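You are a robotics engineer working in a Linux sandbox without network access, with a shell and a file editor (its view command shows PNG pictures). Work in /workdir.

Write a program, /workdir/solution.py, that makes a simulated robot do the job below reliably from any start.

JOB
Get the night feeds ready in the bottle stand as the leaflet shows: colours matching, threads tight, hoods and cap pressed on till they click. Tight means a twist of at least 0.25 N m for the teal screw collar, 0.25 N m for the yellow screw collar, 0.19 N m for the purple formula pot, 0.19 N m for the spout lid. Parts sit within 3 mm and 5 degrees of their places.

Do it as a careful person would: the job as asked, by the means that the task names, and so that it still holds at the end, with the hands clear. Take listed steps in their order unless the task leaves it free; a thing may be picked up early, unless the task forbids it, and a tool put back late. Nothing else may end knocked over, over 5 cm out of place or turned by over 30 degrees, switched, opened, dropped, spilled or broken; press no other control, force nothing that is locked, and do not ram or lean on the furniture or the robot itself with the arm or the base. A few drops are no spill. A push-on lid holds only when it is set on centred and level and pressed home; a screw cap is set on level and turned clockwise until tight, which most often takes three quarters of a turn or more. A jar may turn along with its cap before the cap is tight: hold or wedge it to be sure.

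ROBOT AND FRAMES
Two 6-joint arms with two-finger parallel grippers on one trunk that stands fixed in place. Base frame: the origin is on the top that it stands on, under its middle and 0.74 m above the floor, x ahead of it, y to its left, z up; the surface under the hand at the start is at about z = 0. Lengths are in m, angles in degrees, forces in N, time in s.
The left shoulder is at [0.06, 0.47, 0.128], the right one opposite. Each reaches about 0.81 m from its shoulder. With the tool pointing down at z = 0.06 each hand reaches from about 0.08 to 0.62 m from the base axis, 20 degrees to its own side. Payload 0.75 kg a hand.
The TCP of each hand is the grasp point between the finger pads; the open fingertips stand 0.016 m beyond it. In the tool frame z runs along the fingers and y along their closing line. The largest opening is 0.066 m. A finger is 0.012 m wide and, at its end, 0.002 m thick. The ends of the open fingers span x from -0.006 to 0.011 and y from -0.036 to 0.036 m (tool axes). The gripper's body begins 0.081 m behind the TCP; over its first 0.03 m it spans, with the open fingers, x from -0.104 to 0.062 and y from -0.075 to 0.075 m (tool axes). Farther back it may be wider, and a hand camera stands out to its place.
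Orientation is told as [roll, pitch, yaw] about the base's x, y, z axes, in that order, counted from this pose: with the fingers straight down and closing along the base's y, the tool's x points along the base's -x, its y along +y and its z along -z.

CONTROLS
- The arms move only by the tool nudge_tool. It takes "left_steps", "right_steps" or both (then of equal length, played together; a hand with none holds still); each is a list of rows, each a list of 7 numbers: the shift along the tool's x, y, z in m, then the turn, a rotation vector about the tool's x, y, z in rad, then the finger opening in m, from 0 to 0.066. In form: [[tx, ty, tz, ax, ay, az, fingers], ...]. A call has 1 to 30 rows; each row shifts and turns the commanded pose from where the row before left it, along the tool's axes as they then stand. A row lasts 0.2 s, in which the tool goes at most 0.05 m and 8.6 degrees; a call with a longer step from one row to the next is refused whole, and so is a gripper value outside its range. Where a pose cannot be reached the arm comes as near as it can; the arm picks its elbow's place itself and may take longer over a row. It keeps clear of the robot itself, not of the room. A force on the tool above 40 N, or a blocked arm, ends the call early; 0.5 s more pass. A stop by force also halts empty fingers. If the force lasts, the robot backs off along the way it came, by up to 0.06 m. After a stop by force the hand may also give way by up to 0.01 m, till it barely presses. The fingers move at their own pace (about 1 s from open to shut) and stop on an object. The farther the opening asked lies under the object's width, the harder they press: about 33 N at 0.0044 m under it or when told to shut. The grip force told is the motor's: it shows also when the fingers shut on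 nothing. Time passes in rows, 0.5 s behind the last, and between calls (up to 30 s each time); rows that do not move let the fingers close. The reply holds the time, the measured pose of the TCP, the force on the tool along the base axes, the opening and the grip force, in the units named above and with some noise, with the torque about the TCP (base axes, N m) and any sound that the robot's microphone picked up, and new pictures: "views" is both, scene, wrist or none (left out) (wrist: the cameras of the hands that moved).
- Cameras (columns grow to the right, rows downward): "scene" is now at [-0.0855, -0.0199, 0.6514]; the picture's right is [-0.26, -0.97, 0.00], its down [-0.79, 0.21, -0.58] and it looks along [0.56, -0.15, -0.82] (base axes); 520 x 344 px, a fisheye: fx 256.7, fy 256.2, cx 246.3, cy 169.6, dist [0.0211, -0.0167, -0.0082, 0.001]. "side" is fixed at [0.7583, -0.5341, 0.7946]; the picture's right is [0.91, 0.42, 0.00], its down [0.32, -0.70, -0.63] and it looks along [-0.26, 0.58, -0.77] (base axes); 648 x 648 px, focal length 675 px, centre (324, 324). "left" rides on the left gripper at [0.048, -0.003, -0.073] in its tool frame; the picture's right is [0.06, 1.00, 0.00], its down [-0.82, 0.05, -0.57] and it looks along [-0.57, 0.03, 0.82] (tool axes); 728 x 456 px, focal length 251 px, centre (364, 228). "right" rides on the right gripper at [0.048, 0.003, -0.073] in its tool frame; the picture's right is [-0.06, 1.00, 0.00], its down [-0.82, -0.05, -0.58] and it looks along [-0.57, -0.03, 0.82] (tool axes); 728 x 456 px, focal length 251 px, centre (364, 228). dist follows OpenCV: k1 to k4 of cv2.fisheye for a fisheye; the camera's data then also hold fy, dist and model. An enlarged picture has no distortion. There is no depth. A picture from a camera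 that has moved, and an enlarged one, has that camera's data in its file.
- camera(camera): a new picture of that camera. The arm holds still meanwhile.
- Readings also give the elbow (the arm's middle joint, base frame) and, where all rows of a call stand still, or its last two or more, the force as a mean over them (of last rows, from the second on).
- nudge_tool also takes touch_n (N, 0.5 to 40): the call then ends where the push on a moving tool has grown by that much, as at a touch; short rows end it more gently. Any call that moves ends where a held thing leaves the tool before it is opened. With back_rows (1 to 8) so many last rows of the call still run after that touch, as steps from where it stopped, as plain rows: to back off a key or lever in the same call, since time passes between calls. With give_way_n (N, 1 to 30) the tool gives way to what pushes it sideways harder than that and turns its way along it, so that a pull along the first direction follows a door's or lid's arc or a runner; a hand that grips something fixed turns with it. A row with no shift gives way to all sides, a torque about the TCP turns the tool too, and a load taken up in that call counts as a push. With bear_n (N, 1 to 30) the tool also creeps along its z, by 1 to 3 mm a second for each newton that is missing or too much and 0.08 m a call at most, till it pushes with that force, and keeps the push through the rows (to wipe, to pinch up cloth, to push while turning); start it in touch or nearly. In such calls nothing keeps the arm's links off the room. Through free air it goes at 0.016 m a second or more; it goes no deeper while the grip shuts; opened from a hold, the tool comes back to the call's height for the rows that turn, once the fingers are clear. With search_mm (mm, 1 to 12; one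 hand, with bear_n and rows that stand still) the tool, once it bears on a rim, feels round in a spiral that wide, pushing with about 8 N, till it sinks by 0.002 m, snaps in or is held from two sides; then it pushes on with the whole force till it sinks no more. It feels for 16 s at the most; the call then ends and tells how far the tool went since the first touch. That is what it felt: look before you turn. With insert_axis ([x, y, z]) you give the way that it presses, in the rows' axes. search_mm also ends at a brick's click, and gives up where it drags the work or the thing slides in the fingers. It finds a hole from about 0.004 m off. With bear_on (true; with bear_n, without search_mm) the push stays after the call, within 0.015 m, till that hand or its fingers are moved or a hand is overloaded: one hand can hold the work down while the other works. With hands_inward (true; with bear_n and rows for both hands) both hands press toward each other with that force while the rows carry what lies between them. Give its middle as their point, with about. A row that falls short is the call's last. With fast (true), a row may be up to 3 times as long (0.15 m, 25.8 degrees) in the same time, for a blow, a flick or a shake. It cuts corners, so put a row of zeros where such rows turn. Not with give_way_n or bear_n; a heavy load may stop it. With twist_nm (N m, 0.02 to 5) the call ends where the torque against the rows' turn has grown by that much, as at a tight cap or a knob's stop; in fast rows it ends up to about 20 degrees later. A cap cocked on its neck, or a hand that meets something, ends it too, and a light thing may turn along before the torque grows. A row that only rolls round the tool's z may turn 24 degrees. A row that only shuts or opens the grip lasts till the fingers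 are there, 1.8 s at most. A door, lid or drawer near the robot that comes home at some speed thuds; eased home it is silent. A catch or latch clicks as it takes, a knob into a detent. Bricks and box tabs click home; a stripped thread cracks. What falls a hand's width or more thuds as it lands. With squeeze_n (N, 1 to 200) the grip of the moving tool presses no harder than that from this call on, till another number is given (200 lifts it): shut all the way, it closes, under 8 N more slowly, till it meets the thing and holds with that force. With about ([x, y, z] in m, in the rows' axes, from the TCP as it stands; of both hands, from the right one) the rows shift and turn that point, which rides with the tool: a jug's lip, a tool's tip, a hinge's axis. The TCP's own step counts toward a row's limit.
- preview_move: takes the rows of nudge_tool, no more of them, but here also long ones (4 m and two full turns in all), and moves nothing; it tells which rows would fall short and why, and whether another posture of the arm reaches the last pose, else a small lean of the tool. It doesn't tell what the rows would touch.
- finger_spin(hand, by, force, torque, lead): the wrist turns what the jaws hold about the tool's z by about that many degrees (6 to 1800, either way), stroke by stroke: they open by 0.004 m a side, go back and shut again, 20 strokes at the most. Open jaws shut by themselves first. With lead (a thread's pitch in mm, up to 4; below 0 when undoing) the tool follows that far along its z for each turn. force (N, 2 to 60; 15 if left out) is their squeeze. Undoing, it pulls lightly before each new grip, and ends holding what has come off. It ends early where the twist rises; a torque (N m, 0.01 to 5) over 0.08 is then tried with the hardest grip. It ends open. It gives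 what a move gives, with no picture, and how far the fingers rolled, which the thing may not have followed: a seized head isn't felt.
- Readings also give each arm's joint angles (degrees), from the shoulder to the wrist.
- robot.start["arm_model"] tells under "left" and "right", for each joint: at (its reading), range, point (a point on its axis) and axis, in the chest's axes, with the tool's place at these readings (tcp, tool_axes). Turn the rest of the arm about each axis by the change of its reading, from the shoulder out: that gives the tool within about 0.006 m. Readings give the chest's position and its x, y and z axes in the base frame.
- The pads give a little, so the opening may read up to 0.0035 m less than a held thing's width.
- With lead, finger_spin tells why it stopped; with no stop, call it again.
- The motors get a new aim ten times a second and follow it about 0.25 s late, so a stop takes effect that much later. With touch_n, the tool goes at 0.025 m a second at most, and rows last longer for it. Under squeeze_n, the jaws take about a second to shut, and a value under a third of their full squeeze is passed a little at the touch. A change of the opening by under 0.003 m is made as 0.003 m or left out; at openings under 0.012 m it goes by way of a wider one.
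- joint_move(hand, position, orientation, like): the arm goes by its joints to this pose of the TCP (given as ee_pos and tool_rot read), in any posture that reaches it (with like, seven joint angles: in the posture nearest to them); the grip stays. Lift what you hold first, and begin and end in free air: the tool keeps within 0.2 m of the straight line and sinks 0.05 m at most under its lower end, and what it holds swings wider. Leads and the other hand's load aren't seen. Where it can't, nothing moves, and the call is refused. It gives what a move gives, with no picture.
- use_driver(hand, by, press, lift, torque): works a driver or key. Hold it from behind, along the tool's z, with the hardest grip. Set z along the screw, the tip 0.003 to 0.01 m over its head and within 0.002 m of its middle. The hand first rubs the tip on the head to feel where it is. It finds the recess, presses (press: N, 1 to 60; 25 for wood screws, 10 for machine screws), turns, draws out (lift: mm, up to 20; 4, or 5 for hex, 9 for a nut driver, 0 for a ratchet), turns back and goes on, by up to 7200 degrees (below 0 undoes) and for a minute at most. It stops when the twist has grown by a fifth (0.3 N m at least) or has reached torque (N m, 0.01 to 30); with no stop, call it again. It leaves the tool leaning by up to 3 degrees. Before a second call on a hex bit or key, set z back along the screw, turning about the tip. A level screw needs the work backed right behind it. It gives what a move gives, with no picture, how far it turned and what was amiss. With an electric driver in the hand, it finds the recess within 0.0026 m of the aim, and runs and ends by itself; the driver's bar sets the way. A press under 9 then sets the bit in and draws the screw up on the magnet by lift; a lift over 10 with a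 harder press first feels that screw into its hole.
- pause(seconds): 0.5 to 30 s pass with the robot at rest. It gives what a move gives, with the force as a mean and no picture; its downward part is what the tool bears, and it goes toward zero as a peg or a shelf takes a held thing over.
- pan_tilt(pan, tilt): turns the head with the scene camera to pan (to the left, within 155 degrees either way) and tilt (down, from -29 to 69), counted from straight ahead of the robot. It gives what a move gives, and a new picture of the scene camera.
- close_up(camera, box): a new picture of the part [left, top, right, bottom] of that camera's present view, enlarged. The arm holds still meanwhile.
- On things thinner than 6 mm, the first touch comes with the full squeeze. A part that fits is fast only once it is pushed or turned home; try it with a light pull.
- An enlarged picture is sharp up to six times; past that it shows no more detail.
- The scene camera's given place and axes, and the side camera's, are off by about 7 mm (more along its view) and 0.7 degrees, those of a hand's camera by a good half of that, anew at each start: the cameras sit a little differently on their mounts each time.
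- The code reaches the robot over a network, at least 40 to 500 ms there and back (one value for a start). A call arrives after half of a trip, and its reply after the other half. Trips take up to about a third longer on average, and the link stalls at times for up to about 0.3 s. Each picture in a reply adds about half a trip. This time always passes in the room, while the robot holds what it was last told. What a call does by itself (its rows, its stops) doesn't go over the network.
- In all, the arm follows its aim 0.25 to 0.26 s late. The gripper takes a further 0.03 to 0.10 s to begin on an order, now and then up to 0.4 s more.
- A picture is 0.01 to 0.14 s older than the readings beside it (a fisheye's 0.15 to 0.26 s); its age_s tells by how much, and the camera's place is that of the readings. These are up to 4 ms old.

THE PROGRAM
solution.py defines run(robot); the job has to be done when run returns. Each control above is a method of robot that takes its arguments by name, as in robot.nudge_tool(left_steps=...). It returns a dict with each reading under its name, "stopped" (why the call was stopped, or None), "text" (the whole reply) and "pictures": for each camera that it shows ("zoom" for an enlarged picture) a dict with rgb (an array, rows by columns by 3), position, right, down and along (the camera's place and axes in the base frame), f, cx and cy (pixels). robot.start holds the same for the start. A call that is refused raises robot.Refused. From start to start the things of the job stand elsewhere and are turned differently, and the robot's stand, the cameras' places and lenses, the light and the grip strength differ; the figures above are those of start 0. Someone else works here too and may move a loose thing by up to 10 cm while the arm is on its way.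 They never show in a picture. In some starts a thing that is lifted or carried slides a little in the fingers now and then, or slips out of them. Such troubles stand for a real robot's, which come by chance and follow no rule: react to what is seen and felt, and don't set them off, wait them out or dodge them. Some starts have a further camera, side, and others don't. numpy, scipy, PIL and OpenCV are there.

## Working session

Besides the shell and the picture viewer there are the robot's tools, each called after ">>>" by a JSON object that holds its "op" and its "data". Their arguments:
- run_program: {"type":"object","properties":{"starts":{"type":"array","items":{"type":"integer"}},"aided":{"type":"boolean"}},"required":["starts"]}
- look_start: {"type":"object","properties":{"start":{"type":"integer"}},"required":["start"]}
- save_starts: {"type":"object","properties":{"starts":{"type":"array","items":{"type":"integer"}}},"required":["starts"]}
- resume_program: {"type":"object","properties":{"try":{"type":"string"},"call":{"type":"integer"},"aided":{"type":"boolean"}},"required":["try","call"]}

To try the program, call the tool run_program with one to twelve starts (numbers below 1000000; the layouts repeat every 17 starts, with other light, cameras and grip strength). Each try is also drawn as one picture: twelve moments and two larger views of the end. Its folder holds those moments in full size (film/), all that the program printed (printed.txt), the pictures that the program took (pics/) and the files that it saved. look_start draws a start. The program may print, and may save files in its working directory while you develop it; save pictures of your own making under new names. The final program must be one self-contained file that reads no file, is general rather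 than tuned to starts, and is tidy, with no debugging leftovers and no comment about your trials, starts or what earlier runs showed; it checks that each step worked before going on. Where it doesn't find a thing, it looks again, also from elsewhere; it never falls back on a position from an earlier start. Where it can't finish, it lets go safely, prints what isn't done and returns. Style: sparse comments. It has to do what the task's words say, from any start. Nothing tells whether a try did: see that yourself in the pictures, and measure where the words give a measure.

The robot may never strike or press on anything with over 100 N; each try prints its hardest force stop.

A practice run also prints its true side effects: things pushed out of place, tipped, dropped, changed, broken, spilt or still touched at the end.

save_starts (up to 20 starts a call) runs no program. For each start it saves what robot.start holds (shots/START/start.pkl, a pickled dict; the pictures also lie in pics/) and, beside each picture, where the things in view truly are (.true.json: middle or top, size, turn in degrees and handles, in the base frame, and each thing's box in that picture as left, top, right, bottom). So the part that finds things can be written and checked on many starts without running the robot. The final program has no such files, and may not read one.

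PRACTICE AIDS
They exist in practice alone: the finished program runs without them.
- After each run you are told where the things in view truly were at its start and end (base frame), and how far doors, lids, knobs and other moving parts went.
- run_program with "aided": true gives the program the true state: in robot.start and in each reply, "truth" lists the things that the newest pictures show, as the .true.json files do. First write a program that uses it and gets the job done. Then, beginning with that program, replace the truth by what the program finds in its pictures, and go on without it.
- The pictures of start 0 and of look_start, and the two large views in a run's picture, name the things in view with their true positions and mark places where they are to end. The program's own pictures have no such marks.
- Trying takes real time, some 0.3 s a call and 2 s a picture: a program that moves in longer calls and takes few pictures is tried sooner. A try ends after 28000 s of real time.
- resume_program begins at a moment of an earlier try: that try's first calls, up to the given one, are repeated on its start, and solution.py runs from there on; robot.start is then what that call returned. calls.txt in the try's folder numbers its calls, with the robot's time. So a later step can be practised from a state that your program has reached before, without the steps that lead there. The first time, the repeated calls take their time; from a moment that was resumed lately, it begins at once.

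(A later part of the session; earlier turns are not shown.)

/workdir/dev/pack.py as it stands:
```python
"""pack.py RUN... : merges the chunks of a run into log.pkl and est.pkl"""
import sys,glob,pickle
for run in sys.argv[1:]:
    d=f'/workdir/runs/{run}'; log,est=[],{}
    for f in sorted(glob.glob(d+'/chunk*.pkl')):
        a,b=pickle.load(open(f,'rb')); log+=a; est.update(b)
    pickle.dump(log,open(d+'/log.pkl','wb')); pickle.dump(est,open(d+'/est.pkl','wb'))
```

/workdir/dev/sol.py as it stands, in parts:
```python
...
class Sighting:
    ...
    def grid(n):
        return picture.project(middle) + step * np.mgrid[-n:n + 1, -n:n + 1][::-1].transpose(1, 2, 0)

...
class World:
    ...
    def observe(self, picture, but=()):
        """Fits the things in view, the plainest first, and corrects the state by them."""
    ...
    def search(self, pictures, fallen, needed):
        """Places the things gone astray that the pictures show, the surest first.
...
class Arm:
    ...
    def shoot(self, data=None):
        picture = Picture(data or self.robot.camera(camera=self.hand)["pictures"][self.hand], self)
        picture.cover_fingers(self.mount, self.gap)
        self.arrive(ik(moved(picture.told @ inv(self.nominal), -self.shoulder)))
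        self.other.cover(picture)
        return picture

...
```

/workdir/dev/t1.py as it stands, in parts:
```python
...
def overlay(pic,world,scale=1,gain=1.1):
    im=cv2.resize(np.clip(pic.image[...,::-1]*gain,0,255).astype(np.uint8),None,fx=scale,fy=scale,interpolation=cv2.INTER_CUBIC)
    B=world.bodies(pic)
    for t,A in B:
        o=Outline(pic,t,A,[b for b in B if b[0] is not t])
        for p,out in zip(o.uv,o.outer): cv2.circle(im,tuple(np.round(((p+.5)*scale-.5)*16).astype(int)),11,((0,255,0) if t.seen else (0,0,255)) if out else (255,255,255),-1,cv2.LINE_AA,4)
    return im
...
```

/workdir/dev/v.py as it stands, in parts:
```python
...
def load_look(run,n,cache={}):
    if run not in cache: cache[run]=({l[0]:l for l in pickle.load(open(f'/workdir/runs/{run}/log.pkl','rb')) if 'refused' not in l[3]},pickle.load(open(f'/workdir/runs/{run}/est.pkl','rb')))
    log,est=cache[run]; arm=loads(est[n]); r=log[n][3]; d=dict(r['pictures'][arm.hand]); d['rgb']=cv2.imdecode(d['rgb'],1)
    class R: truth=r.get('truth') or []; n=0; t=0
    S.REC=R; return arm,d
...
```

```bash
cd /workdir; cat src/c_vision.py; sed -n 1,142p src/b_shapes.py | grep -n "pot\|lid" 
```

```text
# ---------------------------------------------------------------- pictures

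# One finger in the tool frame, y counted from its half of the opening.
FINGER_OUTLINE = MM * np.array([[16.8, 23, -30], [7.5, 3.3, 16.1], [7.5, 0, 16.1], [-1.9, 0, 16.1],
                                [-25.3, 6.5, -48]])
FINGER_HULL = np.vstack([FINGER_OUTLINE, MM * np.array([
    [32, 7, -48], [32, 32, -48], [-27, 7, -52], [-27, 32, -52], [25, 8, -68], [25, 32, -68],
    [-20, 8, -72], [-20, 32, -72]])])


def fingers(points, gap):
    return [(points + [0, gap / 2, 0]) * [1, side, 1] for side in (-1, 1)]


def ramp(x):
    return np.clip(x + 0.5, 0, 1)


class Picture:
    def __init__(self, data, camera):
        self.camera = camera
        self.f = float(data["f"])
        self.centre = np.array([data["cx"], data["cy"]], float) - 0.5
        u, _, vt = np.linalg.svd(np.array([data["right"], data["down"], data["along"]], float).T)
        self.told = pose(u @ vt, data["position"])
        self.image = cv2.GaussianBlur((data["rgb"] * camera.balance).astype(np.float32), (0, 0), 0.7)
        self.hsv = cv2.cvtColor(cv2.GaussianBlur(self.image, (0, 0), 0.6), cv2.COLOR_RGB2HSV)
        self.size = np.array(self.image.shape[1::-1])
        self.covered = np.zeros(self.image.shape[:2], np.float32)
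        self.veil = self.covered + 9
        self.mount, self.gap, self.maps = np.eye(4), 0.0, {}

    def view(self, x):
        return self.camera.view(x, self.told)

    def project(self, points):
        return self.centre + self.f * points[..., :2] / np.maximum(points[..., 2:], 2 * MM)

    def rays(self, uv):
        return np.concatenate([(uv - self.centre) / self.f, np.ones(uv.shape[:-1] + (1,))], -1)

    def inside(self, uv, margin=0):
        return np.all((uv >= margin) & (uv <= self.size - 1 - margin), -1)

    def sample(self, layer, uv):
        if not len(uv):
            return np.zeros(uv.shape[:-1] + layer.shape[2:])
        flat = uv.astype(np.float32).reshape(len(uv), -1, 2)
        found = cv2.remap(layer, flat, None, cv2.INTER_LINEAR, borderMode=cv2.BORDER_REPLICATE)
        return found.reshape(uv.shape[:-1] + layer.shape[2:])

    def likeness(self, colour):
        """How well each pixel matches the colour, from 0 to 1."""
        if colour not in self.maps:
            hue, width, s0, s1, v0, v1 = COLOURS[colour]
            h, s, v = np.moveaxis(self.hsv, -1, 0)
            self.maps[colour] = (ramp((width - np.abs((h - hue + 180) % 360 - 180)) / (0.35 * width))
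                                 * ramp((s - s0) / 0.1) * ramp((s1 - s) / 0.1)
                                 * ramp((v - v0) / 20) * ramp((v1 - v) / 20)).astype(np.float32)
        return self.maps[colour]

    def cover_fingers(self, mount, gap):
        self.mount, self.gap = mount, gap
        for hull in fingers(FINGER_HULL, gap):
            uv = np.clip(self.project(apply(inv(mount), hull)), -9999, 9999).astype(np.int32)
            cv2.fillConvexPoly(self.covered, cv2.convexHull(uv), 1.0)
        self.covered = cv2.dilate(self.covered, np.ones((7, 7)))

    def cover_spheres(self, centres, radii):
        """Notes how far away these spheres (camera frame) block the view."""
        for i in np.argsort(-centres[:, 2]):
            if centres[i, 2] > radii[i] + 0.01:
                size = self.f * (radii[i] + 2 * MM) * norm(centres[i]) / centres[i, 2] ** 2
                cv2.circle(self.veil, self.project(centres[i]).astype(int).tolist(), int(size), centres[i, 2], -1)

    def hidden(self, points):
        uv, between = self.project(points), np.abs(apply(self.mount, points)[:, 1]) < self.gap / 2 - 2 * MM
        return (self.sample(self.covered, uv) > 0.5) & ~between | (self.sample(self.veil, uv) < points[:, 2])

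    def pixel_rates(self, points, normals):
        """Pixels gained along the normals for a shift of the points (camera frame)."""
        depth = points[:, 2:]
        return self.f / depth * np.c_[normals, -(normals * points[:, :2]).sum(1) / depth[:, 0]]

    def normals(self, points, tangents):
        t = unit(self.project(points + 1e-4 * tangents) - self.project(points))
        return np.c_[t[:, 1], -t[:, 0]]


def white_balance(pictures):
    """Gains that make the trays, the least coloured part of the work area, a grey of 110."""
    grid = np.mgrid[0.36:0.65:0.005, -0.42:0.46:0.005, 0:1].reshape(3, -1).T
    pixels = []
    for picture in pictures:
        points = apply(inv(picture.told), grid)
        uv = picture.project(points)
        uv = uv[picture.inside(uv) & (points[:, 2] > 0.05) & (norm(points) < 1.1)]
        pixels.append(picture.sample(picture.image, uv)[picture.sample(picture.covered, uv) < 0.5])
    pixels = np.vstack(pixels)
    pixels = pixels[pixels.max(1) > 0.45 * np.median(pixels.max(1))]
    saturation = 1 - pixels.min(1) / pixels.max(1)
    return 110 / np.median(pixels[saturation <= np.quantile(saturation, 0.2)], 0)


def find_mount(picture, nominal, gap):
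    """The hand camera's true pose in the tool frame, from the outline of the black fingers."""
    points, tangents = [], []
    for side, corners in zip((-1, 1), fingers(FINGER_OUTLINE, gap)):
        for a, count, end in ((0, 24, 0.95), (2, 6, 0.85), (3, 24, 0.7)):
            edge = corners[a + 1] - corners[a]
            points.append(corners[a] + np.linspace(0.1, end, count)[:, None] * edge)
            tangents.append(np.tile(-side * edge, (count, 1)))
    points, tangents = np.vstack(points), np.vstack(tangents)
    prior = np.diag(1 / np.r_[[3.5 * MM] * 3, [0.3 * DEG] * 3] ** 2)
    brightness, x = picture.image.max(-1), np.zeros(6)
    for reach in (30, 25, 20, 12, 8, 5, 3, 2, 2):
        view = inv(nominal @ motion(x))
        seen = apply(view, points)
        uv, normals = picture.project(seen), picture.normals(seen, tangents @ view[:3, :3].T)
        t = np.arange(-reach - 2, reach + 2.1, 0.5)
        line = picture.sample(brightness, uv[:, None] + t[:, None] * normals[:, None])
        rise = (line[:, 6:-2] - line[:, 2:-6]) * (line[:, :-8] < 75)
        best = rise.argmax(1)
        error, strength = t[4:-4][best], np.clip(rise.max(1) / 25, 0, 1)
        rates = picture.pixel_rates(seen, normals)
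        J, sigma, step = -np.c_[rates, np.cross(seen, rates)], max(reach / 4, 0.7), np.zeros(6)
        for _ in range(5):
            weight = strength / (sigma ** 2 + (error - J @ step) ** 2)
            step = np.linalg.solve(prior + J.T @ (J * weight[:, None]), J.T @ (weight * error) - prior @ x)
        x += step
    return nominal @ motion(x), np.mean(strength * (np.abs(error) < 1.1))


def nearest_hits(rays, bodies):
    """For each ray the depth, the body and whether its own colour shows; bodies are (thing, pose)."""
    depth, who = np.full(len(rays), np.inf), np.full(len(rays), -1)
    own, directions = np.zeros(len(rays), bool), unit(rays)
    for k, (thing, A) in enumerate(bodies):
        shape = thing.shape
        middle = A[:3, :3] @ shape.middle + A[:3, 3]
        near = np.nonzero(middle @ middle - (directions @ middle) ** 2 < 1.04 * shape.bound ** 2)[0]
        if len(near):
            t, strip = shape.cast(inv(A)[:3, 3], rays[near] @ A[:3, :3])
            front = t < depth[near]
            depth[near[front]], who[near[front]], own[near[front]] = t[front], k, shape.own[strip[front]]
    return depth, who, own


def in_view(picture, shape, A):
    middle = A[:3, :3] @ shape.middle + A[:3, 3]
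    return middle[2] > 0.03 and picture.inside(picture.project(middle), -shape.bound * picture.f / middle[2])


class Outline:
    """The edges of a thing that should show in a picture. Normals point away from its colour."""

    def __init__(self, picture, thing, A, others):
        self.picture, self.colour = picture, thing.colour
        distance = norm(A[:3, :3] @ thing.shape.middle + A[:3, 3])
        points, tangents = thing.shape.edges(inv(A)[:3, 3], max(3.5 * distance / picture.f, 1.3 * MM))
        seen = apply(A, points)
        uv, normals = picture.project(seen), picture.normals(seen, tangents @ A[:3, :3].T)
        aside = np.maximum(0.4 * MM * picture.f / np.maximum(seen[:, 2:], MM), 0.6) * normals
        bodies = [(thing, A)] + others
        hits = nearest_hits(picture.rays(np.vstack([uv - aside, uv + aside, uv])), bodies)
        depth, who, own = [layer.reshape(3, -1) for layer in hits]
        alike = own & np.array([other.colour == thing.colour for other, _ in bodies])[who]
        keep = (picture.inside(uv, 4) & (seen[:, 2] > 0.02) & (depth[2] > seen[:, 2] - 1.5 * MM)
                & ((who == 0) & own)[:2].any(0) & ~picture.hidden(seen))
        normals[alike[1] & ~alike[0]] *= -1
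        self.points, self.uv, self.normals = points[keep], uv[keep], normals[keep]
        self.outer = ~(alike[0] & alike[1])[keep]

    def candidates(self, reach):
        """Offsets and strengths of the edges that lie along each normal."""
        picture, n = self.picture, self.normals
        t = np.arange(-reach - 3, reach + 4.0)
        line = self.uv[:, None] + t[:, None] * n[:, None]
        band = line[:, :, None] + np.c_[-n[:, 1], n[:, 0]][:, None, None] * np.array([[-1.2], [0], [1.2]])
        rgb = picture.sample(picture.image, band).mean(2)
        shade = "shaded " + self.colour if "shaded " + self.colour in COLOURS else self.colour
        loose, like = [picture.sample(picture.likeness(c), band).mean(2) for c in (shade, self.colour)]
        within, beyond = np.maximum(loose[:, :-6], loose[:, 1:-5]), np.minimum(like[:, 6:], like[:, 5:-1])
        slope = norm(rgb[:, 2:] - rgb[:, :-2])[:, 2:-2] / 2
        contrast = (slope / (0.03 * rgb.max(-1)[:, 3:-3] + 2)) ** 2
        outer = within * (1 - (0.3 if self.colour == "grey" else 0.95) * beyond)
        strength = np.where(self.outer[:, None], outer, 0.4 * within * beyond) * contrast / (1 + contrast)
        a, b, c = slope[:, :-2], slope[:, 1:-1], slope[:, 2:]
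        between = np.clip(0.5 * (a - c) / np.minimum(a - 2 * b + c, -1e-6), -0.5, 0.5)
        return t[4:-4] + between, strength[:, 1:-1] * (b >= a) * (b > c) * picture.inside(line[:, 4:-4], 1)

    def best_shift(self, spread):
        """The shift of the whole outline, within this covariance, that best parts its colour off."""
        reach = np.minimum(3.5 * np.sqrt(np.diag(spread)), 90)
        step = max(1.5, reach.max() / 25)
        shifts = np.mgrid[-reach[0]:reach[0]:step, -reach[1]:reach[1]:step].reshape(2, -1).T
        like = cv2.GaussianBlur(self.picture.likeness(self.colour), (0, 0), step / 2)
        some = np.nonzero(self.outer)[0][::1 + self.outer.sum() // 80]
        uv, n = self.uv[some, None] + shifts, (1 + step) * self.normals[some, None]
        score = (self.picture.sample(like, uv - n) - self.picture.sample(like, uv + n)).mean(0)
        return shifts[np.argmax(score - 0.01 * (shifts @ np.linalg.inv(spread) * shifts).sum(1))]


class Sighting:
    """A thing's pose in the camera frame, fitted to its edges from a guess with a covariance.
    H and g give the cost of small moves from that pose, support the share of edges found."""

    def __init__(self, picture, thing, guess, spread, others):
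        self.A, self.support, self.edges = guess, 0.0, 0
        line = Outline(picture, thing, guess, others)
        self.edges = line.outer.sum()
        if self.edges < 10:
            return
        x, middle = np.zeros(6), np.tile(line.points.mean(0), (2, 1))
        J = self.rates(picture, middle, np.eye(2))
        pixels = J @ spread @ J.T + np.eye(2)
        if np.trace(pixels) > 4.0 ** 2 and thing.colour != "grey":
            x = spread @ J.T @ np.linalg.solve(pixels, line.best_shift(pixels))
        width = np.clip(math.sqrt(np.trace(pixels)), 2.0, 0.04 * np.ptp(line.uv, axis=0).max() + 1.5)
        for width in np.geomspace(width, 1.1, 2 + int(width > 2.5) + int(width > 4.5)):
            self.A = guess @ motion(x)
            line = Outline(picture, thing, self.A, others)
            if line.outer.sum() < 10:
                return
            offsets, strength = line.candidates(int(2.5 * width + 3))
            for _ in range(4):
                self.A = guess @ motion(x)
                now = ((picture.project(apply(self.A, line.points)) - line.uv) * line.normals).sum(1)
                error = offsets - now[:, None]
                match = strength * np.exp(-0.5 * (error / width) ** 2)
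                found = match.sum(1)
                error, found = (match * error).sum(1) / (found + 1e-9), found / (found + 0.15)
                J, weight = self.rates(picture, line.points, line.normals), found / width ** 2
                self.H, self.g = J.T @ (J * weight[:, None]), J.T @ (weight * error)
                x = np.linalg.solve(np.eye(6) + spread @ self.H, spread @ (self.g + self.H @ x))
        self.edges, self.support = line.outer.sum(), found[line.outer].mean()

    def rates(self, picture, points, normals):
        rates = picture.pixel_rates(apply(self.A, points), normals) @ self.A[:3, :3]
        return np.c_[rates, np.cross(points, rates)]


def match_colour(picture, thing, A, others, reach):
    """Slides the thing's coloured area over the picture: the best score and its shift in pixels."""
    shape = thing.shape
    middle = A[:3, :3] @ shape.middle + A[:3, 3]
    radius = shape.bound * picture.f * norm(middle) / middle[2] ** 2
    step = radius / 22
    half, slide = 26, int(reach * picture.f / middle[2] / step) + 1

    def grid(n):
        return picture.project(middle) + step * np.mgrid[-n:n + 1, -n:n + 1][::-1].transpose(1, 2, 0)

    _, _, own = nearest_hits(picture.rays(grid(half).reshape(-1, 2)), [(thing, A)])
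    own = own.reshape(2 * half + 1, -1).astype(np.float32)
    around = cv2.dilate(own, np.ones((9, 9))) - cv2.dilate(own, np.ones((2, 2)))
    uv = grid(half + slide)
    depth, who, theirs = [a.reshape(uv.shape[:2]) for a in nearest_hits(picture.rays(uv.reshape(-1, 2)), others)]
    alike = np.float32(theirs & np.array([other.colour == thing.colour for other, _ in others] + [False])[who])
    free = np.float32((np.minimum(depth, picture.sample(picture.veil, uv)) > middle[2]) & picture.inside(uv)
                      & (picture.sample(picture.covered, uv) + cv2.dilate(alike, np.ones((3, 3))) < 0.5))
    seen = picture.sample(picture.likeness(thing.colour), uv) * free
    hit, shown, spill = [cv2.matchTemplate(a, b, cv2.TM_CCORR) for a, b in
                         ((seen, own), (free, own), (seen, around))]
    score = hit / (0.75 * shown + 0.25 * own.sum() + 1.5 * spill + 1)
    row, column = np.unravel_index(score.argmax(), score.shape)
    return score[row, column], step * (np.array([column, row]) - slide)


4:    """A solid of revolution. Its rows (radius mm, height mm, flags) run outward along the foot,
19:        self.bound = math.hypot(self.radius, self.height / 2)
36:        """Signed distance of points (own frame) from the filled solid."""
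40:        outside = np.hypot(np.maximum(dr, 0), np.maximum(dz, 0))
55:            r = np.hypot(x, y)
108:    "base pot": [(0, 0), (27, 0), (27, 42, "e"), (24.7, 42, "e"), (24.7, 20, "xv"), (0, 27)],
109:    "top pot": [(0, 0, "x"), (23, 0, "x"), (23, 8, "x"), (27, 8.1), (27, 50, "e"), (24.5, 50, "e"),
111:    "lid": [(0, 0, "x"), (23, 0, "x"), (23, 8, "x"), (27, 8.1), (27, 18.2, "e"), (18.7, 24.6),
124:    ("base pot", "ring", 19.6, 0, 0), ("top pot", "base pot", 42, 38, 34),
125:    ("lid", "top pot", 50, 46, 42), ("cap", "lid", 38, 30, 28)]}
```

```bash
cd /workdir/dev; cat > pv.py <<'E'
"""pv.py RUN call box: overlay BEFORE and AFTER the look's correction"""
import sys
from v import *
run=sys.argv[1]; box=[int(v) for v in sys.argv[-1].split(',')]; ims=[]
for n in sys.argv[2:-1]:
    if 'start' in n: run=n; continue
    arm,d=load_look(run,int(n)); p=arm.shoot(d); k=660/(box[2]-box[0])
    for i in range(2):
        if i: arm.world.observe(p)
        im=overlay(p,arm.world,k)[int(box[1]*k):int(box[3]*k),int(box[0]*k):int(box[2]*k)].copy(); cv2.putText(im,n+' '+('before','after')[i],(5,20),0,.7,(255,255,255),2); ims.append(im)
grid(ims,2,'m.png')
E
python pack.py 042_start142; python pack.py 042_start148; python pv.py 042_start146 898 042_start142 823 042_start148 858 270,0,450,90
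```

```text
(no output)
```

View /workdir/dev/m.png

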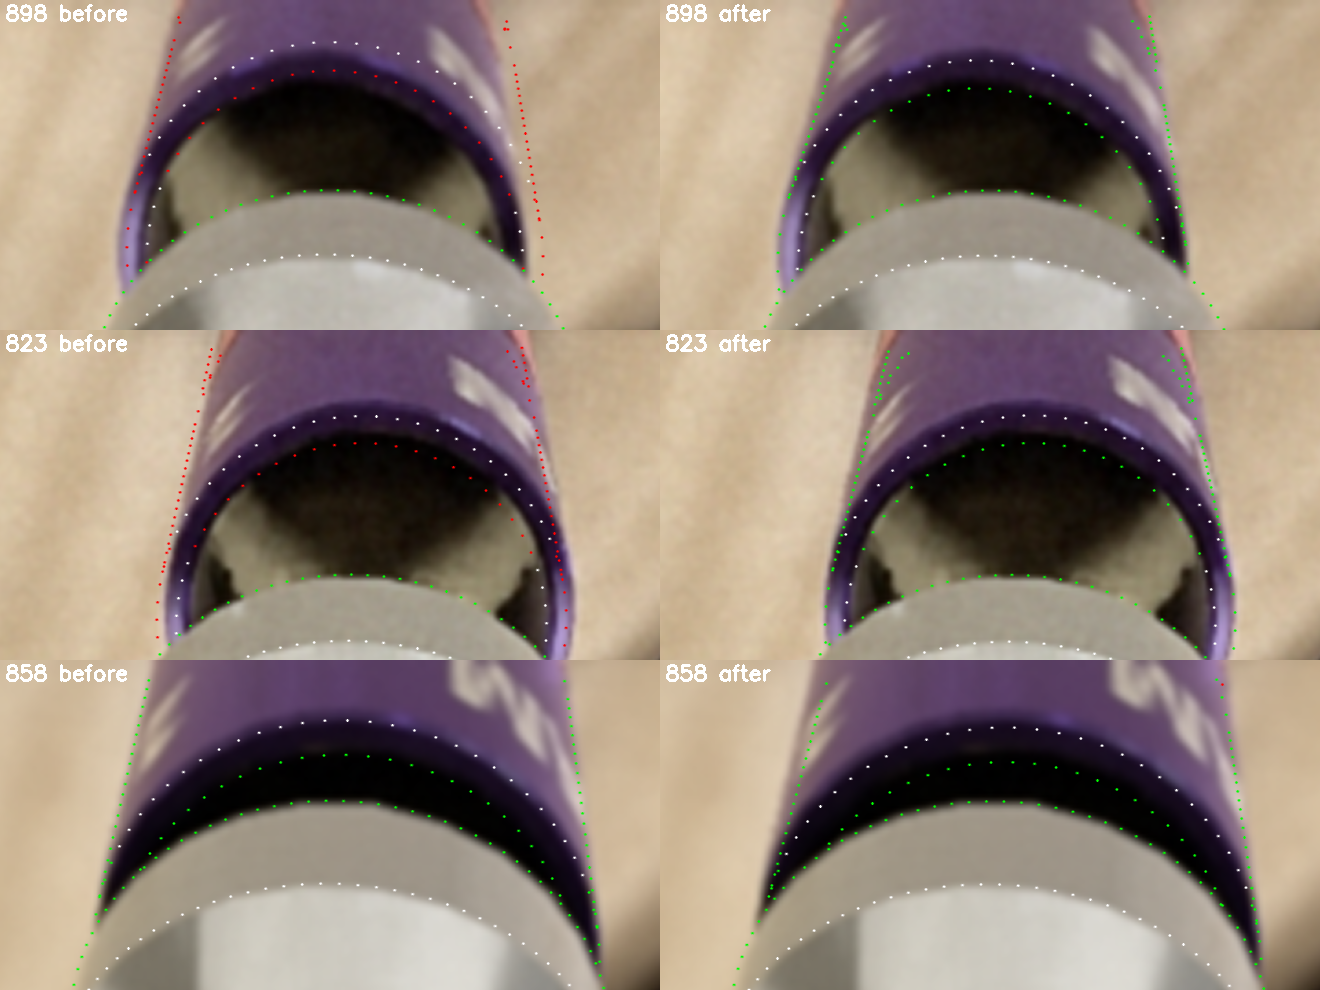

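```bash
cd /workdir; cat src/e_arm.py; cat dev/rec.py dev/chain.py
```

```text
# ---------------------------------------------------------------- the robot

OPEN = 0.066
STIFFNESS = np.array([43, 265, 227, 10.4, 37.1, 10.4])
FRICTION = DEG * np.array([0.28, 0, 0.4, 0.08, 0.1, 0.22])
NOTICED = DEG * np.array([0.03, 0.04, 0.06, 0.1, 0.08, 0.15])
WANDER = np.r_[[0.7 * MM] * 3, [0.15 * DEG] * 3]


class Setback(Exception):
    """A step did not work out; it may when it is tried afresh."""


def hand_spheres(gap):
    """Centres and radii in the tool frame."""
    d = np.array([1.5, 5, 10, 17, 26, 38, 52, 68, 85])
    r = np.minimum(1 + 0.21 * d, 11.5)
    half = np.minimum(5 + 0.35 * d, 29) - r
    rows = [np.c_[2.5 + k * half, side * (gap / MM / 2 + 0.11 * np.minimum(d, 60) + r), 16 - d, r]
            for side in (-1, 1) for k in (-1, 0, 1)]
    rows += [[x, y, -92, 16] for x in (-8, 8) for y in range(-62, 63, 31)]
    rows += [[x, y, z, 17] for x, z in ((-91, -100), (-72, -112)) for y in (-9, 9)]
    rows += [[53, 0, -82, 13], [32, 0, -92, 12], [-45, 0, -120, 22],
             [-7, 0, -122, 33], [0, 0, -160, 34], [0, 0, -200, 38]]
    return MM * np.vstack(rows)


class Head:
    def __init__(self, robot, world):
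        self.robot, self.balance = robot, 1.0
        self.at = world.allot([6 * MM] * 3 + [0.7 * DEG] * 3)
        self.swell = world.allot([0.2], -0.3)
        self.whole = None

    def view(self, x, told):
        error = x[..., self.at]
        return pose(rot(error[..., 3:]) @ told[:3, :3], told[:3, 3] + error[..., :3])

    def zoom(self, point, half_angle):
        if self.whole is None:
            self.whole = Picture(self.robot.pan_tilt(pan=0, tilt=45)["pictures"]["scene"], self)
        whole = self.whole
        ray = unit(apply(inv(whole.told), np.array([point]))[0])
        half = whole.f * half_angle
        centre = whole.centre + whole.f * math.acos(ray[2]) * unit(ray[:2])
        centre = np.clip(centre, half, whole.size - half)
        box = [int(v) for v in np.r_[centre - half, centre + half]]
        return self.robot.close_up(camera="scene", box=box)["pictures"]["zoom"]

    def survey(self):
        shots = [self.zoom([0.5, y, 0.03], 13 * DEG) for y in (0.04, 0.35, -0.27)]
        if np.isscalar(self.balance):
            self.balance = white_balance([Picture(shot, self) for shot in shots])
        return [Picture(shot, self) for shot in shots]


class Arm:
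    """q holds the joint angles as the motors read them; the world's state makes them true."""

    def __init__(self, robot, world, hand):
        self.robot, self.world, self.hand = robot, world, hand
        self.sign = 1 if hand == "left" else -1
        self.shoulder = np.array([0.06, 0.47 * self.sign, 0.128])
        self.at = world.allot(np.r_[DEG * np.array([2, 2, 2, 4, 2, 2]), 0.5, 0.5, 1.0,
                                    [4 * MM] * 3, 0.4 * DEG, 0.4 * DEG, 0,
                                    [0.5 * MM] * 3, [0.3 * DEG] * 3, WANDER])
        world.x[self.at[7]] = 1.0
        self.swell = world.allot([0.2], -0.3)
        self.balance, self.held, self.grasp, self.other = 1.0, None, None, None
        self.q = ik(self.reading(robot.start))
        told = Picture(robot.start["pictures"][hand], self).told
        self.nominal = self.mount = inv(moved(self.reading(robot.start), self.shoulder)) @ told
        self.aim = fk(self.q - droop(self.q))
        self.opening, self.gap, self.outlooks = OPEN, robot.start[hand + "_finger_gap"], 0
        self.side, self.trim, self.clicked, self.laden = np.zeros(6, int), np.zeros((3, 6)), False, False

    def reading(self, reply):
        R = Rotation.from_euler("xyz", reply[self.hand + "_tool_rot"], degrees=True).as_matrix()
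        return pose(R @ R_DOWN, reply[self.hand + "_ee_pos"] - self.shoulder)

    def bend(self, x, q):
        c = x[..., self.at]
        return c[..., :6] + droop(q) * (c[..., 6:9] @ np.eye(6)[[1, 2, 4]])

    def ends(self, x):
        c = x[..., self.at]
        return moved(motion(c[..., 9:15]), self.shoulder), motion(c[..., 15:21] + c[..., 21:27])

    def place(self, x, q=None):
        q = self.q if q is None else q
        base, tip = self.ends(x)
        return base @ fk(q + self.bend(x, q)) @ tip

    def states(self):
        return self.at

    def view(self, x, told):
        return self.place(x) @ self.mount

    def tool(self, q=None):
        return self.place(self.world.x, q)

    def solve(self, T):
        base, tip = self.ends(self.world.x)
        real = ik(inv(base) @ T @ inv(tip))
        q = real - self.bend(self.world.x, real)
        q = real - self.bend(self.world.x, q)
        return np.where(real[..., 2:3] > ELBOW_BEND + 6 * DEG, q, real)

    def within_reach(self, T, point):
        """The pose T, leant about the point if that is needed to keep the elbow bent."""
        axis = unit(np.cross(along(T, -HAND)[:3, 3] - point, self.shoulder - point))
        leant = pose(rot(np.arange(9)[:, None] * DEG * axis), point) @ moved(T, -point)
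        bent = self.solve(leant)[:, 2] > JOINT_LOW[2] - 2 * DEG
        if not bent.any():
            raise Setback(f"the {self.hand} arm does not reach")
        return leant[bent.argmax()]

    def spheres(self, q, gap, laden=False):
        hand = hand_spheres(gap)
        for part, T in self.world.tower(self.held) if laden else []:
            skin = apply(self.held.T @ T, part.shape.skin)
            hand = np.vstack([hand, np.c_[skin, np.zeros(len(skin))]])
        elbow, wrist, axes, _ = chain(q + self.bend(self.world.x, q))
        upper, forearm = elbow - math.tan(ELBOW_BEND) * np.cross(axes[:, 2], elbow), wrist - elbow
        links = [(share * upper, 0.03) for share in (0.45, 0.62, 0.8, 0.97)]
        links += [(elbow + share * forearm + aside * axes[:, 2], 0.029)
                  for share in (0, 0.13) for aside in (-0.028, 0, 0.028)]
        links += [(elbow + share * forearm, 0.036) for share in (0.28, 0.42, 0.56, 0.7, 0.85)]
        centres, radii = zip(*links)
        return (np.concatenate([apply(self.tool(q), hand[:, :3]), self.shoulder + np.stack(centres, 1)], 1),
                np.r_[hand[:, 3], radii])

    def cover(self, picture):
        centres, radii = self.spheres(self.q[None], self.gap)
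        picture.cover_spheres(apply(inv(picture.view(self.world.x)), centres[0]), radii)

    def arrive(self, q):
        self.world.fade(self.at[21:], WANDER, math.exp(-np.abs(q - self.q).sum() / (60 * DEG)))
        self.q = q

    def read(self, reply):
        self.arrive(ik(self.reading(reply)))
        self.gap, self.reply = reply[self.hand + "_finger_gap"], reply
        self.clicked |= any(sound in str(reply.get("heard")) for sound in ("snap", "click"))
        return reply

    def shoot(self, data=None):
        picture = Picture(data or self.robot.camera(camera=self.hand)["pictures"][self.hand], self)
        picture.cover_fingers(self.mount, self.gap)
        self.arrive(ik(moved(picture.told @ inv(self.nominal), -self.shoulder)))
        self.other.cover(picture)
        return picture

    def look(self):
        picture = self.shoot()
        self.world.observe(picture)
        return picture

    def calibrate(self):
        """Finds the camera's mount and colour cast; True if the fingers showed well enough."""
        data = self.robot.camera(camera=self.hand)["pictures"][self.hand]
        self.balance = self.balance * white_balance([self.shoot(data)])
        self.mount, support = find_mount(self.shoot(data), self.nominal, self.gap)
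        self.world.observe(self.shoot(data))
        return support > 0.55

    def rows(self, joints):
        """Rows that take the commanded pose to that of these joint angles."""
        start, change = self.aim, offset(inv(self.aim) @ fk(joints))
        count = math.ceil(max(norm(change[:3]) / 0.045, norm(change[3:]) / (8 * DEG), 1))
        rows = []
        for i in range(1, count + 1):
            aim = start @ motion(change * i / count)
            rows.append(offset(inv(self.aim) @ aim).tolist() + [self.opening])
            self.aim = aim
        return rows

    def send(self, rows, **options):
        """A stop resets the commanded poses, which are then only roughly known."""
        for i in range(0, len(rows), 30):
            try:
                reply = self.read(self.robot.nudge_tool(**{self.hand + "_steps": rows[i:i + 30]}, **options))
            except self.robot.Refused as refusal:
                self.aim = fk(self.q - droop(self.q))
                raise Setback(f"a move of the {self.hand} arm was refused") from refusal
            if reply["stopped"]:
                for arm in (self, self.other):
                    arm.read(reply)
                    arm.aim = fk(arm.q - 0.6 * droop(arm.q))
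                if "left the tool" in reply["stopped"] and self.held:
                    self.lose()
                raise Setback(f"the {self.hand} arm {reply['stopped'].split(';')[0]}")
        return reply

    def lose(self):
        thing, self.held = self.held, None
        self.world.detach(thing, 4 * MM)
        thing.missed = True

    def aim_for(self, q, wrench=None):
        """The command that makes the soft, sticky joints rest at q and push with the wrench."""
        sag = droop(q)
        stick = FRICTION + np.abs(sag) * [0, 0.6, 0, 0.22, 0, 0]
        aim = q - sag + self.side * stick + self.trim[self.side, np.arange(6)]
        return aim if wrench is None else aim + jacobian(q).T @ wrench / STIFFNESS

    def follow(self, path, speed, rest=2, wrench=None, **options):
        """Moves through joint angles, easing in and out."""
        path = np.vstack([self.q, path])
        miles = mileage(path)
        count = math.ceil(miles[-1] / (0.2 * speed) + 0.5)
        shares = np.arange(1, count + 1) / count
        marks = miles[-1] * (shares - 0.12 * np.sin(2 * math.pi * shares))
        rows, anchor = [], self.q
        for q in np.stack([np.interp(marks, miles, angles) for angles in path.T], 1):
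            asked = np.abs(q - anchor) > NOTICED
            self.side = np.where(asked, np.sign(q - anchor), self.side).astype(int)
            anchor = np.where(asked, q, anchor)
            rows += self.rows(self.aim_for(q, wrench))
        return self.send(rows + [[0, 0, 0, 0, 0, 0, self.opening]] * rest, **options)

    def line(self, T):
        start = self.tool()
        count = math.ceil(norm(offset(inv(start) @ T) * [1, 1, 1, 0.2, 0.2, 0.2]) / 0.01 + 0.01)
        return self.solve(blend(start, T, np.arange(1, count + 1) / count))

    def glide(self, T, speed=0.04, **options):
        """Goes straight through free air, and learns from where the joints come to rest."""
        T = self.within_reach(T, T[:3, 3])
        path, start = self.line(T), self.q
        reply = self.follow(path, speed, **options)
        if norm((self.tool() - T)[:2, 3]) > 12 * MM:
            self.resync()
            raise Setback(f"the {self.hand} arm is off its way")
        miss = np.clip(path[-1] - self.q, -0.4 * DEG, 0.4 * DEG)
        slid = self.side * (self.q - start) > 0.4 * DEG
        self.learn([0.5, 0.5, 0.5, 0.3, 0.2, 0.3] * miss * slid)
        self.trim *= 0.95
        return reply

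    def learn(self, change):
        at = self.side, np.arange(6)
        self.trim[at] = np.clip(self.trim[at] + change, -0.6 * DEG, 0.6 * DEG)

    def arc(self, T, point, start, end, pitch=0.0):
        """Joint angles for the pose T as it swings about the upright through the point."""
        angles = np.linspace(start, end, 2 + int(abs(end - start) / (3 * DEG)))[1:]
        turns = pose(rot_about(2, angles), point + UP * pitch * angles[:, None] / math.tau)
        return self.solve(turns @ moved(T, -point))

    def twist(self, point):
        """The torque on the tool about the upright through the point."""
        force, torque = self.reply[self.hand + "_ft_force"], self.reply[self.hand + "_wrist_torque"]
        return torque[2] + np.cross(self.tool()[:3, 3] - point, force)[2]

    def miss(self, T, point, slack):
        """Shift and turn that take the tool to T, at a point of the base frame, in units of slack."""
        change = T @ inv(self.tool())
        return np.r_[apply(change, point[None])[0] - point, offset(change)[3:]] / slack

    def trim_to(self, T, point, slack):
        """A small correction, which leaves the sticky big joints alone where the wrist can do it."""
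        J, miss = jacobian(self.q), self.miss(T, point, slack)
        J[:3] += np.cross(J[3:].T, point - self.tool()[:3, 3]).T
        J, options = J / slack[:, None], []
        for free in itertools.product((0, 1), (0, 1), (0, 1), (1,), (1,), (1,)):
            A = J * free
            step = np.linalg.solve(A.T @ A + np.eye(6) / (4 * DEG) ** 2, A.T @ miss)
            effort = np.where(step * self.side > 0, 0.5, 1.5) @ (np.array(free) * [0.5, 1, 1, 0, 0, 0])
            options.append((((miss - A @ step) ** 2).sum() + effort, step))
        step = min(options, key=lambda option: option[0])[1]
        self.side[step == 0] = 0
        goal = self.q + step
        self.follow([goal], 0.03)
        stuck = (goal - self.q) * step > 0.6 * step ** 2
        self.learn([0.7, 0.7, 0.7, 0.35, 0.35, 0] * np.clip(step, -0.3 * DEG, 0.3 * DEG) * stuck)

    def resync(self):
        """A joint move to where the arm is: it resets the commanded pose, which drifts with use."""
        T = fk(self.q - droop(self.q))
        rpy = Rotation.from_matrix(T[:3, :3] @ R_DOWN).as_euler("xyz", degrees=True)
        try:
            self.read(self.robot.joint_move(
                hand=self.hand, position=(T[:3, 3] + self.shoulder).tolist(), orientation=rpy.tolist(),
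                like=np.insert(self.q * MIRROR[self.hand] / DEG, 2, 0).tolist()))
        except self.robot.Refused:
            return
        self.aim, self.side = T, np.zeros(6, int)

    def grip(self, opening, **options):
        self.opening = opening
        return self.send([[0, 0, 0, 0, 0, 0, opening]], **options)

    def posture(self, x, y, z, azimuth, tilt):
        """Joint angles for a pose given for the left arm and mirrored for the right."""
        T = pose(lean(self.sign * azimuth * DEG, tilt * DEG), (x, self.sign * y, z))
        return ik(moved(T, -self.shoulder))
import pickle, time, cv2, io, base64, zlib, traceback
np.set_printoptions(precision=1, suppress=True, linewidth=200, formatter={'float':lambda v:f'{v:.1f}'})
STATE=None
class Rec:
    def __init__(s, robot):
        s.r=robot; s.start=robot.start; s.Refused=robot.Refused; s.log=[]; s.n=0; s.states={}; s.truth=[]; s.t=0; s.est={}
        s.log.append((0,'start',{},s.strip(robot.start),0))
    def strip(s,r):
        d=dict(r); d['pictures']={c:{k:(v if k!='rgb' else cv2.imencode('.png',v)[1]) for k,v in p.items()} for c,p in r.get('pictures',{}).items()}
        return d
    def __getattr__(s,name):
        f=getattr(s.r,name)
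        def g(**kw):
            t=time.time(); s.n+=1
            try: r=f(**kw)
            except s.r.Refused as e:
                s.n-=1; s.log.append((s.n,name,kw,{'refused':str(e)},time.time()-t)); raise
            s.log.append((s.n,name,kw,s.strip(r),time.time()-t)); s.t=r.get('time_s',s.t)
            if r.get('pictures'): s.truth=r.get('truth') or []
            extra=[l for l in r['text'].split('\n') if not l.startswith(('time_s','left_','right_','left joints','right joints','chest','head pan','taken','stops so far'))]
            if len(s.log)>=120: s.save()
            if name!='close_up' and (extra or r['stopped']): note('   TEXT',r['stopped'],extra)
            return r
        return g
    def save(s):
        import resource; note('MEM',resource.getrusage(resource.RUSAGE_SELF).ru_maxrss//1024,'cpu',round(time.process_time()))
        pickle.dump((s.log,s.est),open(f'chunk{s.n:05d}_{len(s.log)}.pkl','wb')); s.log,s.est=[],{}; pickle.dump(s.states,open('states.pkl','wb'))
        open('notes.txt','w').write('\n'.join(NOTES)+'\n')
NOTES=[]; REC=None
def note(*a): NOTES.append(f'{REC.n:4d} {REC.t:6.1f} '+' '.join(str(x) for x in a))
class Pk(pickle.Pickler):
    def persistent_id(s,o):
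        if o is REC: return ('rec',)
        if isinstance(o,type) and o.__name__ in globals() and o is globals()[o.__name__] and not o.__module__.startswith(('numpy','scipy')): return ('g',o.__name__)
        if isinstance(o,Shape): return ('shape',[k for k,v in SHAPES.items() if v is o][0])
        if isinstance(o,np.ndarray) and o.size>100000: return ('none',)
class Un(pickle.Unpickler):
    def persistent_load(s,p): return {'rec':lambda:REC,'g':lambda:globals()[p[1]],'shape':lambda:SHAPES[p[1]],'none':lambda:None}[p[0]]()
def dumps(o): b=io.BytesIO(); Pk(b).dump(o); return zlib.compress(b.getvalue())
def loads(b): return Un(io.BytesIO(zlib.decompress(b))).load()
def snap(label,o): REC.states[label]=(REC.n,dumps(o)); note('SNAP',label)
Arm.outlooks=2; Arm.laden=False; Thing.turned=0.; Thing.score=property(lambda s:s.__dict__.get('score',1.0*(s.T is not None)),lambda s,v:s.__dict__.__setitem__('score',v))
def _ws(s,d):
    s.__dict__.update(d)
    if s.wood is not None and len(s.wood)<len(TABLE_GRID): s.wood=np.pad(s.wood,((len(TABLE_GRID)-len(s.wood),0),(0,0)),constant_values=.8)
World.__setstate__=_ws
def restore():
    n,b=pickle.loads(base64.b64decode(STATE)); REC.n=n; o=loads(b); HH[:]=[x for x in (list(o) if isinstance(o,tuple) else [o,getattr(o,'H',None),getattr(o,'hands',None)]) if isinstance(x,Hands)][:1]; return o
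TRUE={'teal bottle':'teal feeding bottle','yellow bottle':'yellow feeding bottle','blue vent':'vent tube','cream teat':'silicone teat','pink base pot':'pink formula pot','purple top pot':'purple formula pot','teal collar':'teal screw collar','yellow collar':'yellow screw collar','teal hood':'teal bottle hood','yellow hood':'yellow bottle hood','white lid':'spout lid','orange cap':'spout cap'}
def true_of(world,t):
    T=world.where(t); m=T[:3,:3]@t.shape.middle+T[:3,3]
    c=[x for x in REC.truth if x['name']==TRUE.get(t.name)]
    return (m,min(c,key=lambda x:norm(np.array(x['centre'])-m))) if c else (m,None)
def report(world,things):
    out=[]
    for t in things:
        if t is None or t.T is None: continue
        m,x=true_of(world,t); s=getattr(t,'sighting',None)
        out.append(f"{t.name.split()[-1]}{'' if t.seen else ' UNSEEN'} s{s.support if s else 0:.2f}/{s.edges if s else 0} t{tilt_of(world.where(t))/DEG:.1f}"+(f" true{[round(v*1000) for v in x['centre']]} err{(m-x['centre'])/MM} T{x['tilt']} y{x['yaw']:.0f}" if x else f" {m/MM}"))
    return ' | '.join(out)
FOCUS=[]; HH=[]; Thing.tight=False
def show(x): return x and f'{x.arm.hand[0]}:{x.thing.kind[:3]}{x.grasp.T[2,3]/MM:.0f}/{180-tilt_of(x.grasp.T)/DEG:.0f}@{x.spin/DEG:.0f}{x.swing/DEG:+.0f}'
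def instrument():
    init=Hands.__init__
    def init2(s,*a): init(s,*a); HH[:]=[s]
    Hands.__init__=init2
    look,glide,grip,plan=Arm.look,Arm.glide,Arm.grip,Hands.plan
    def look2(s,*a,**k):
        s.H=HH[0] if HH else None; before=dumps(s); r=look(s,*a,**k); REC.est[REC.n]=before
        note('  look',report(s.world,FOCUS),'MISSED' if any(t.missed for t in s.world.things) else '',*[t.name for t in s.world.things if t.missed]); return r
    def glide2(s,T,*a,**k):
        d=norm((T-s.tool())[:3,3]); r=glide(s,T,*a,**k); note('  glide',round(d/MM,1),'left',(T-s.tool())[:3,3]/MM,'f',np.array(r.get(s.hand+'_mean force',r[s.hand+'_ft_force']))); return r
    def grip2(s,o,**k):
        r=grip(s,o,**k); note('  grip',o,k,s.gap,r[s.hand+'_gripper_force']); return r
    def plan2(s,thing,goal,*a,**k):
        r=plan(s,thing,goal,*a,**k); FOCUS[:]=[thing]+([goal] if isinstance(goal,Thing) else [])
        note('PLAN',thing.name,r[1].hand,round(180-tilt_of(r[2].T)/DEG),f'w{r[2].width/MM:.0f}','flip' if r[2].T[2,0]>1e-6 else '','stop' if r[5] is not goal else '',np.round(r[0])); return r
    screw,follow,seat=Hands.screw,Arm.follow,Hands.seat
    def screw2(s,cap,jar,*a,**k):
        FOCUS[:]=[cap,jar]; SHOW.append(1); return screw(s,cap,jar,*a,**k)
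    SHOW=[]; pairing,solo=Planner.pairing,Planner.solo
    def pairing2(s,jar,T,cap):
        r=pairing(s,jar,T,cap)
        if SHOW and SHOW.pop(): note('SCREW',cap.name,np.round(r[0]),*[show(x) for x in r[1:]])
        return r
    def solo2(s,cap):
        r=solo(s,cap); FOCUS[:]=[cap,cap.root()]; note('SCREW',cap.name,0,show(r)); return r
    Planner.pairing,Planner.solo=pairing2,solo2
    def follow2(s,*a,**k):
        T=s.tool(); r=follow(s,*a,**k)
        if 'twist_nm' in k or k.get('wrench') is not None:
            note('  stroke',round(offset(s.tool()@inv(T))[5]/DEG),'off',(s.tool()-T)[:3,3]/MM,'f',np.array(r.get(s.hand+'_mean force',r[s.hand+'_ft_force'])),r['left_wrist_torque'][2],r['right_wrist_torque'][2],s.gap,'of',np.array(r[s.other.hand+'_ft_force']))
        return r
    def seat2(s,thing,*a,**k):
        s.__dict__.pop('sitting',0)
        try: return seat(s,thing,*a,**k)
        finally:
            if hasattr(s,'sitting'): note('SITS',thing.name,s.sitting[:3,3]/MM,round(tilt_of(s.sitting)/DEG,1))
    Hands.screw,Arm.follow,Hands.seat=screw2,follow2,seat2
    watch=Hands.watch
    def watch2(s,thing):
        before=dumps((s,thing)); watch(s,thing); REC.est[REC.n]=before; note('  watch',report(s.world,FOCUS),'MISSED' if any(t.missed for t in s.world.things) else '',*[t.name for t in s.world.things if t.missed])
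    Hands.watch=watch2
    trim=Arm.trim_to; press=Hands.press
    def press2(s,cap): FOCUS[:]=[cap,cap.root()]; note('PRESS',cap.name); return press(s,cap)
    Hands.press=press2
    def trim2(s,T,point,slack):
        a=s.miss(T,point,slack)*slack; c=apply(inv(s.tool()),point[None]); r=trim(s,T,point,slack); b=s.miss(T,apply(s.tool(),c)[0],slack)*slack
        note('  trim',a[:3]/MM,a[3:]/DEG,'->',b[:3]/MM,b[3:]/DEG,s.side); return r
    Arm.trim_to=trim2
    Arm.look,Arm.glide,Arm.grip,Hands.plan=look2,glide2,grip2,plan2
def run(robot):
    global REC
    REC=Rec(robot); instrument()
    try: main(REC)
    except Exception: note(traceback.format_exc()); print(traceback.format_exc()[-600:])
    finally: REC.save()
# replays the looks of each carry of a kind with the present code; prints |est-true| tilt at the last looks
import sys,glob,re,pickle,os
from v import *
def cases(kind,pats):
    out=[]
    for d in sorted(sum([glob.glob(f'/workdir/runs/{p}*') for p in pats],[])):
        run=os.path.basename(d); cur=None; L=None
        for l in open(d+'/notes.txt'):
            m=re.match(r' *(\d+) +[\d.]+ +(\w+) (.*)',l)
            if not m: continue
            n,k,r=int(m.group(1)),m.group(2),m.group(3)
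            if k=='PLAN': cur=r.split()[1]; L=None
            if k=='grip' and cur==kind and 'squeeze' in r: L=[]; out.append((run,L))
            if k in('SITS','SETBACK','SCREW'): L=None
            if k=='look' and L is not None: L.append(n)
    return out
def pack(kind,pats):
    P=[]
    for run,L in cases(kind,pats):
        log={l[0]:l for l in pickle.load(open(f'/workdir/runs/{run}/log.pkl','rb')) if l[0] in L and 'refused' not in l[3]} ; est=pickle.load(open(f'/workdir/runs/{run}/est.pkl','rb'))
        L=[n for n in L if loads(est[n]).held is not None][:9]
        if len(L)>2: P.append((run,est[L[0]],[(n,log[n][3]) for n in L]))
    pickle.dump(P,open(f'chain_{kind}.pkl','wb'))
def play(kind):
    res=[]
    for run,st,rs in pickle.load(open(f'chain_{kind}.pkl','rb')):
        arm=loads(st); w=arm.world; t=arm.held; es=[]
        for i,(n,r) in enumerate(rs):
            d=dict(r['pictures'][arm.hand]); d['rgb']=cv2.imdecode(d['rgb'],1); arm.gap=r[arm.hand+'_finger_gap'] if arm.hand+'_finger_gap' in r else arm.gap
            if i: w.loosen(t,.3*MM,.3*MM,.7*DEG)
            p=arm.shoot(d); w.observe(p)
            if not t.seen and RELOOK(t): w.loosen(t,3*MM,4*MM,8*DEG); w.observe(p)
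            S.REC.truth=r.get('truth') or []; m,x=true_of(w,t)
            if x: es.append((abs(tilt_of(w.where(t))/DEG-x.get('tilt',0)),t.seen))
        if es: res.append((run[-7:],rs[0][0],max(e for e,_ in es),np.mean([s for _,s in es])))
    e=np.array([r[2] for r in res]); print(len(e),'mean max err',e.mean().round(2),'seen',np.mean([r[3] for r in res]).round(2),[f"{r[0]}@{r[1]}:{r[2]:.0f}" for r in res if r[2]>2.5])
RELOOK=lambda t:True
class R: truth=[]; n=0; t=0
S.REC=R
if __name__=='__main__': pack(sys.argv[1],sys.argv[2:]); play(sys.argv[1])
```

```bash
cd /workdir/dev; cat > tl.py <<'E'
"""tl.py RUNPAT: per kind, the greatest estimated tilt of the seat while a part is set on it"""
import sys,glob,re,collections
res=collections.defaultdict(list)
for d in sorted(glob.glob(f'/workdir/runs/{sys.argv[1]}*')):
    cur=None
    for l in open(d+'/notes.txt'):
        m=re.match(r' *(\d+) +[\d.]+ +(\w+) (.*)',l)
        if not m: continue
        n,k,r=m.groups()
        if k=='PLAN': cur=[0]; res[r.split()[1]].append(cur)
        if k in('SITS','SETBACK','SCREW','PRESS'): cur=None
        if k in('look','watch') and cur and '|' in r:
            t=float(re.search(r' t([\d.]+)',r.split('|')[1]).group(1)); cur[0]=max(cur[0],t)
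for k,v in res.items(): print(k,sorted([x[0] for x in v])[::-1][:12],len(v))
E
python tl.py 042; python tl.py 036
```

```text
bottle [0.3, 0.2, 0.2, 0.2, 0.2, 0.1, 0.1, 0.1, 0.1, 0.1, 0.1, 0.1] 23
vent [3.5, 0.2, 0.1, 0.1, 0.1, 0.1, 0.1, 0.1, 0.1, 0, 0, 0] 70
teat [1.3, 0.4, 0.3, 0.3, 0.3, 0.3, 0.3, 0.3, 0.2, 0.2, 0.2, 0.2] 69
collar [0.4, 0.4, 0.3, 0.3, 0.3, 0.3, 0.2, 0.2, 0.2, 0.2, 0.2, 0.2] 20
hood [2.2, 0.6, 0.6, 0.6, 0.5, 0.5, 0.4, 0.4, 0.3, 0.3, 0.3, 0.2] 21
base [0.4, 0.4, 0.3, 0.3, 0.3, 0.3, 0.3, 0.3, 0.3, 0.3, 0.3, 0.3] 43
top [3.4, 0.2, 0.2, 0.1, 0.1, 0.1, 0.1, 0.1, 0.1, 0.1, 0] 11
lid [12.7, 11.2, 7.9, 7.3, 5.4, 3.7, 0.5, 0.4, 0.4, 0.3, 0.2, 0.2] 12
cap [0.3, 0.3, 0.3, 0.2, 0.2, 0.2, 0.2, 0.2, 0.1, 0.1] 10Traceback (most recent call last):
  File "/workdir/dev/tl.py", line 6, in <module>
    for l in open(d+'/notes.txt'):
             ~~~~^^^^^^^^^^^^^^^^
FileNotFoundError: [Errno 2] No such file or directory: '/workdir/runs/036_start70/notes.txt'
```

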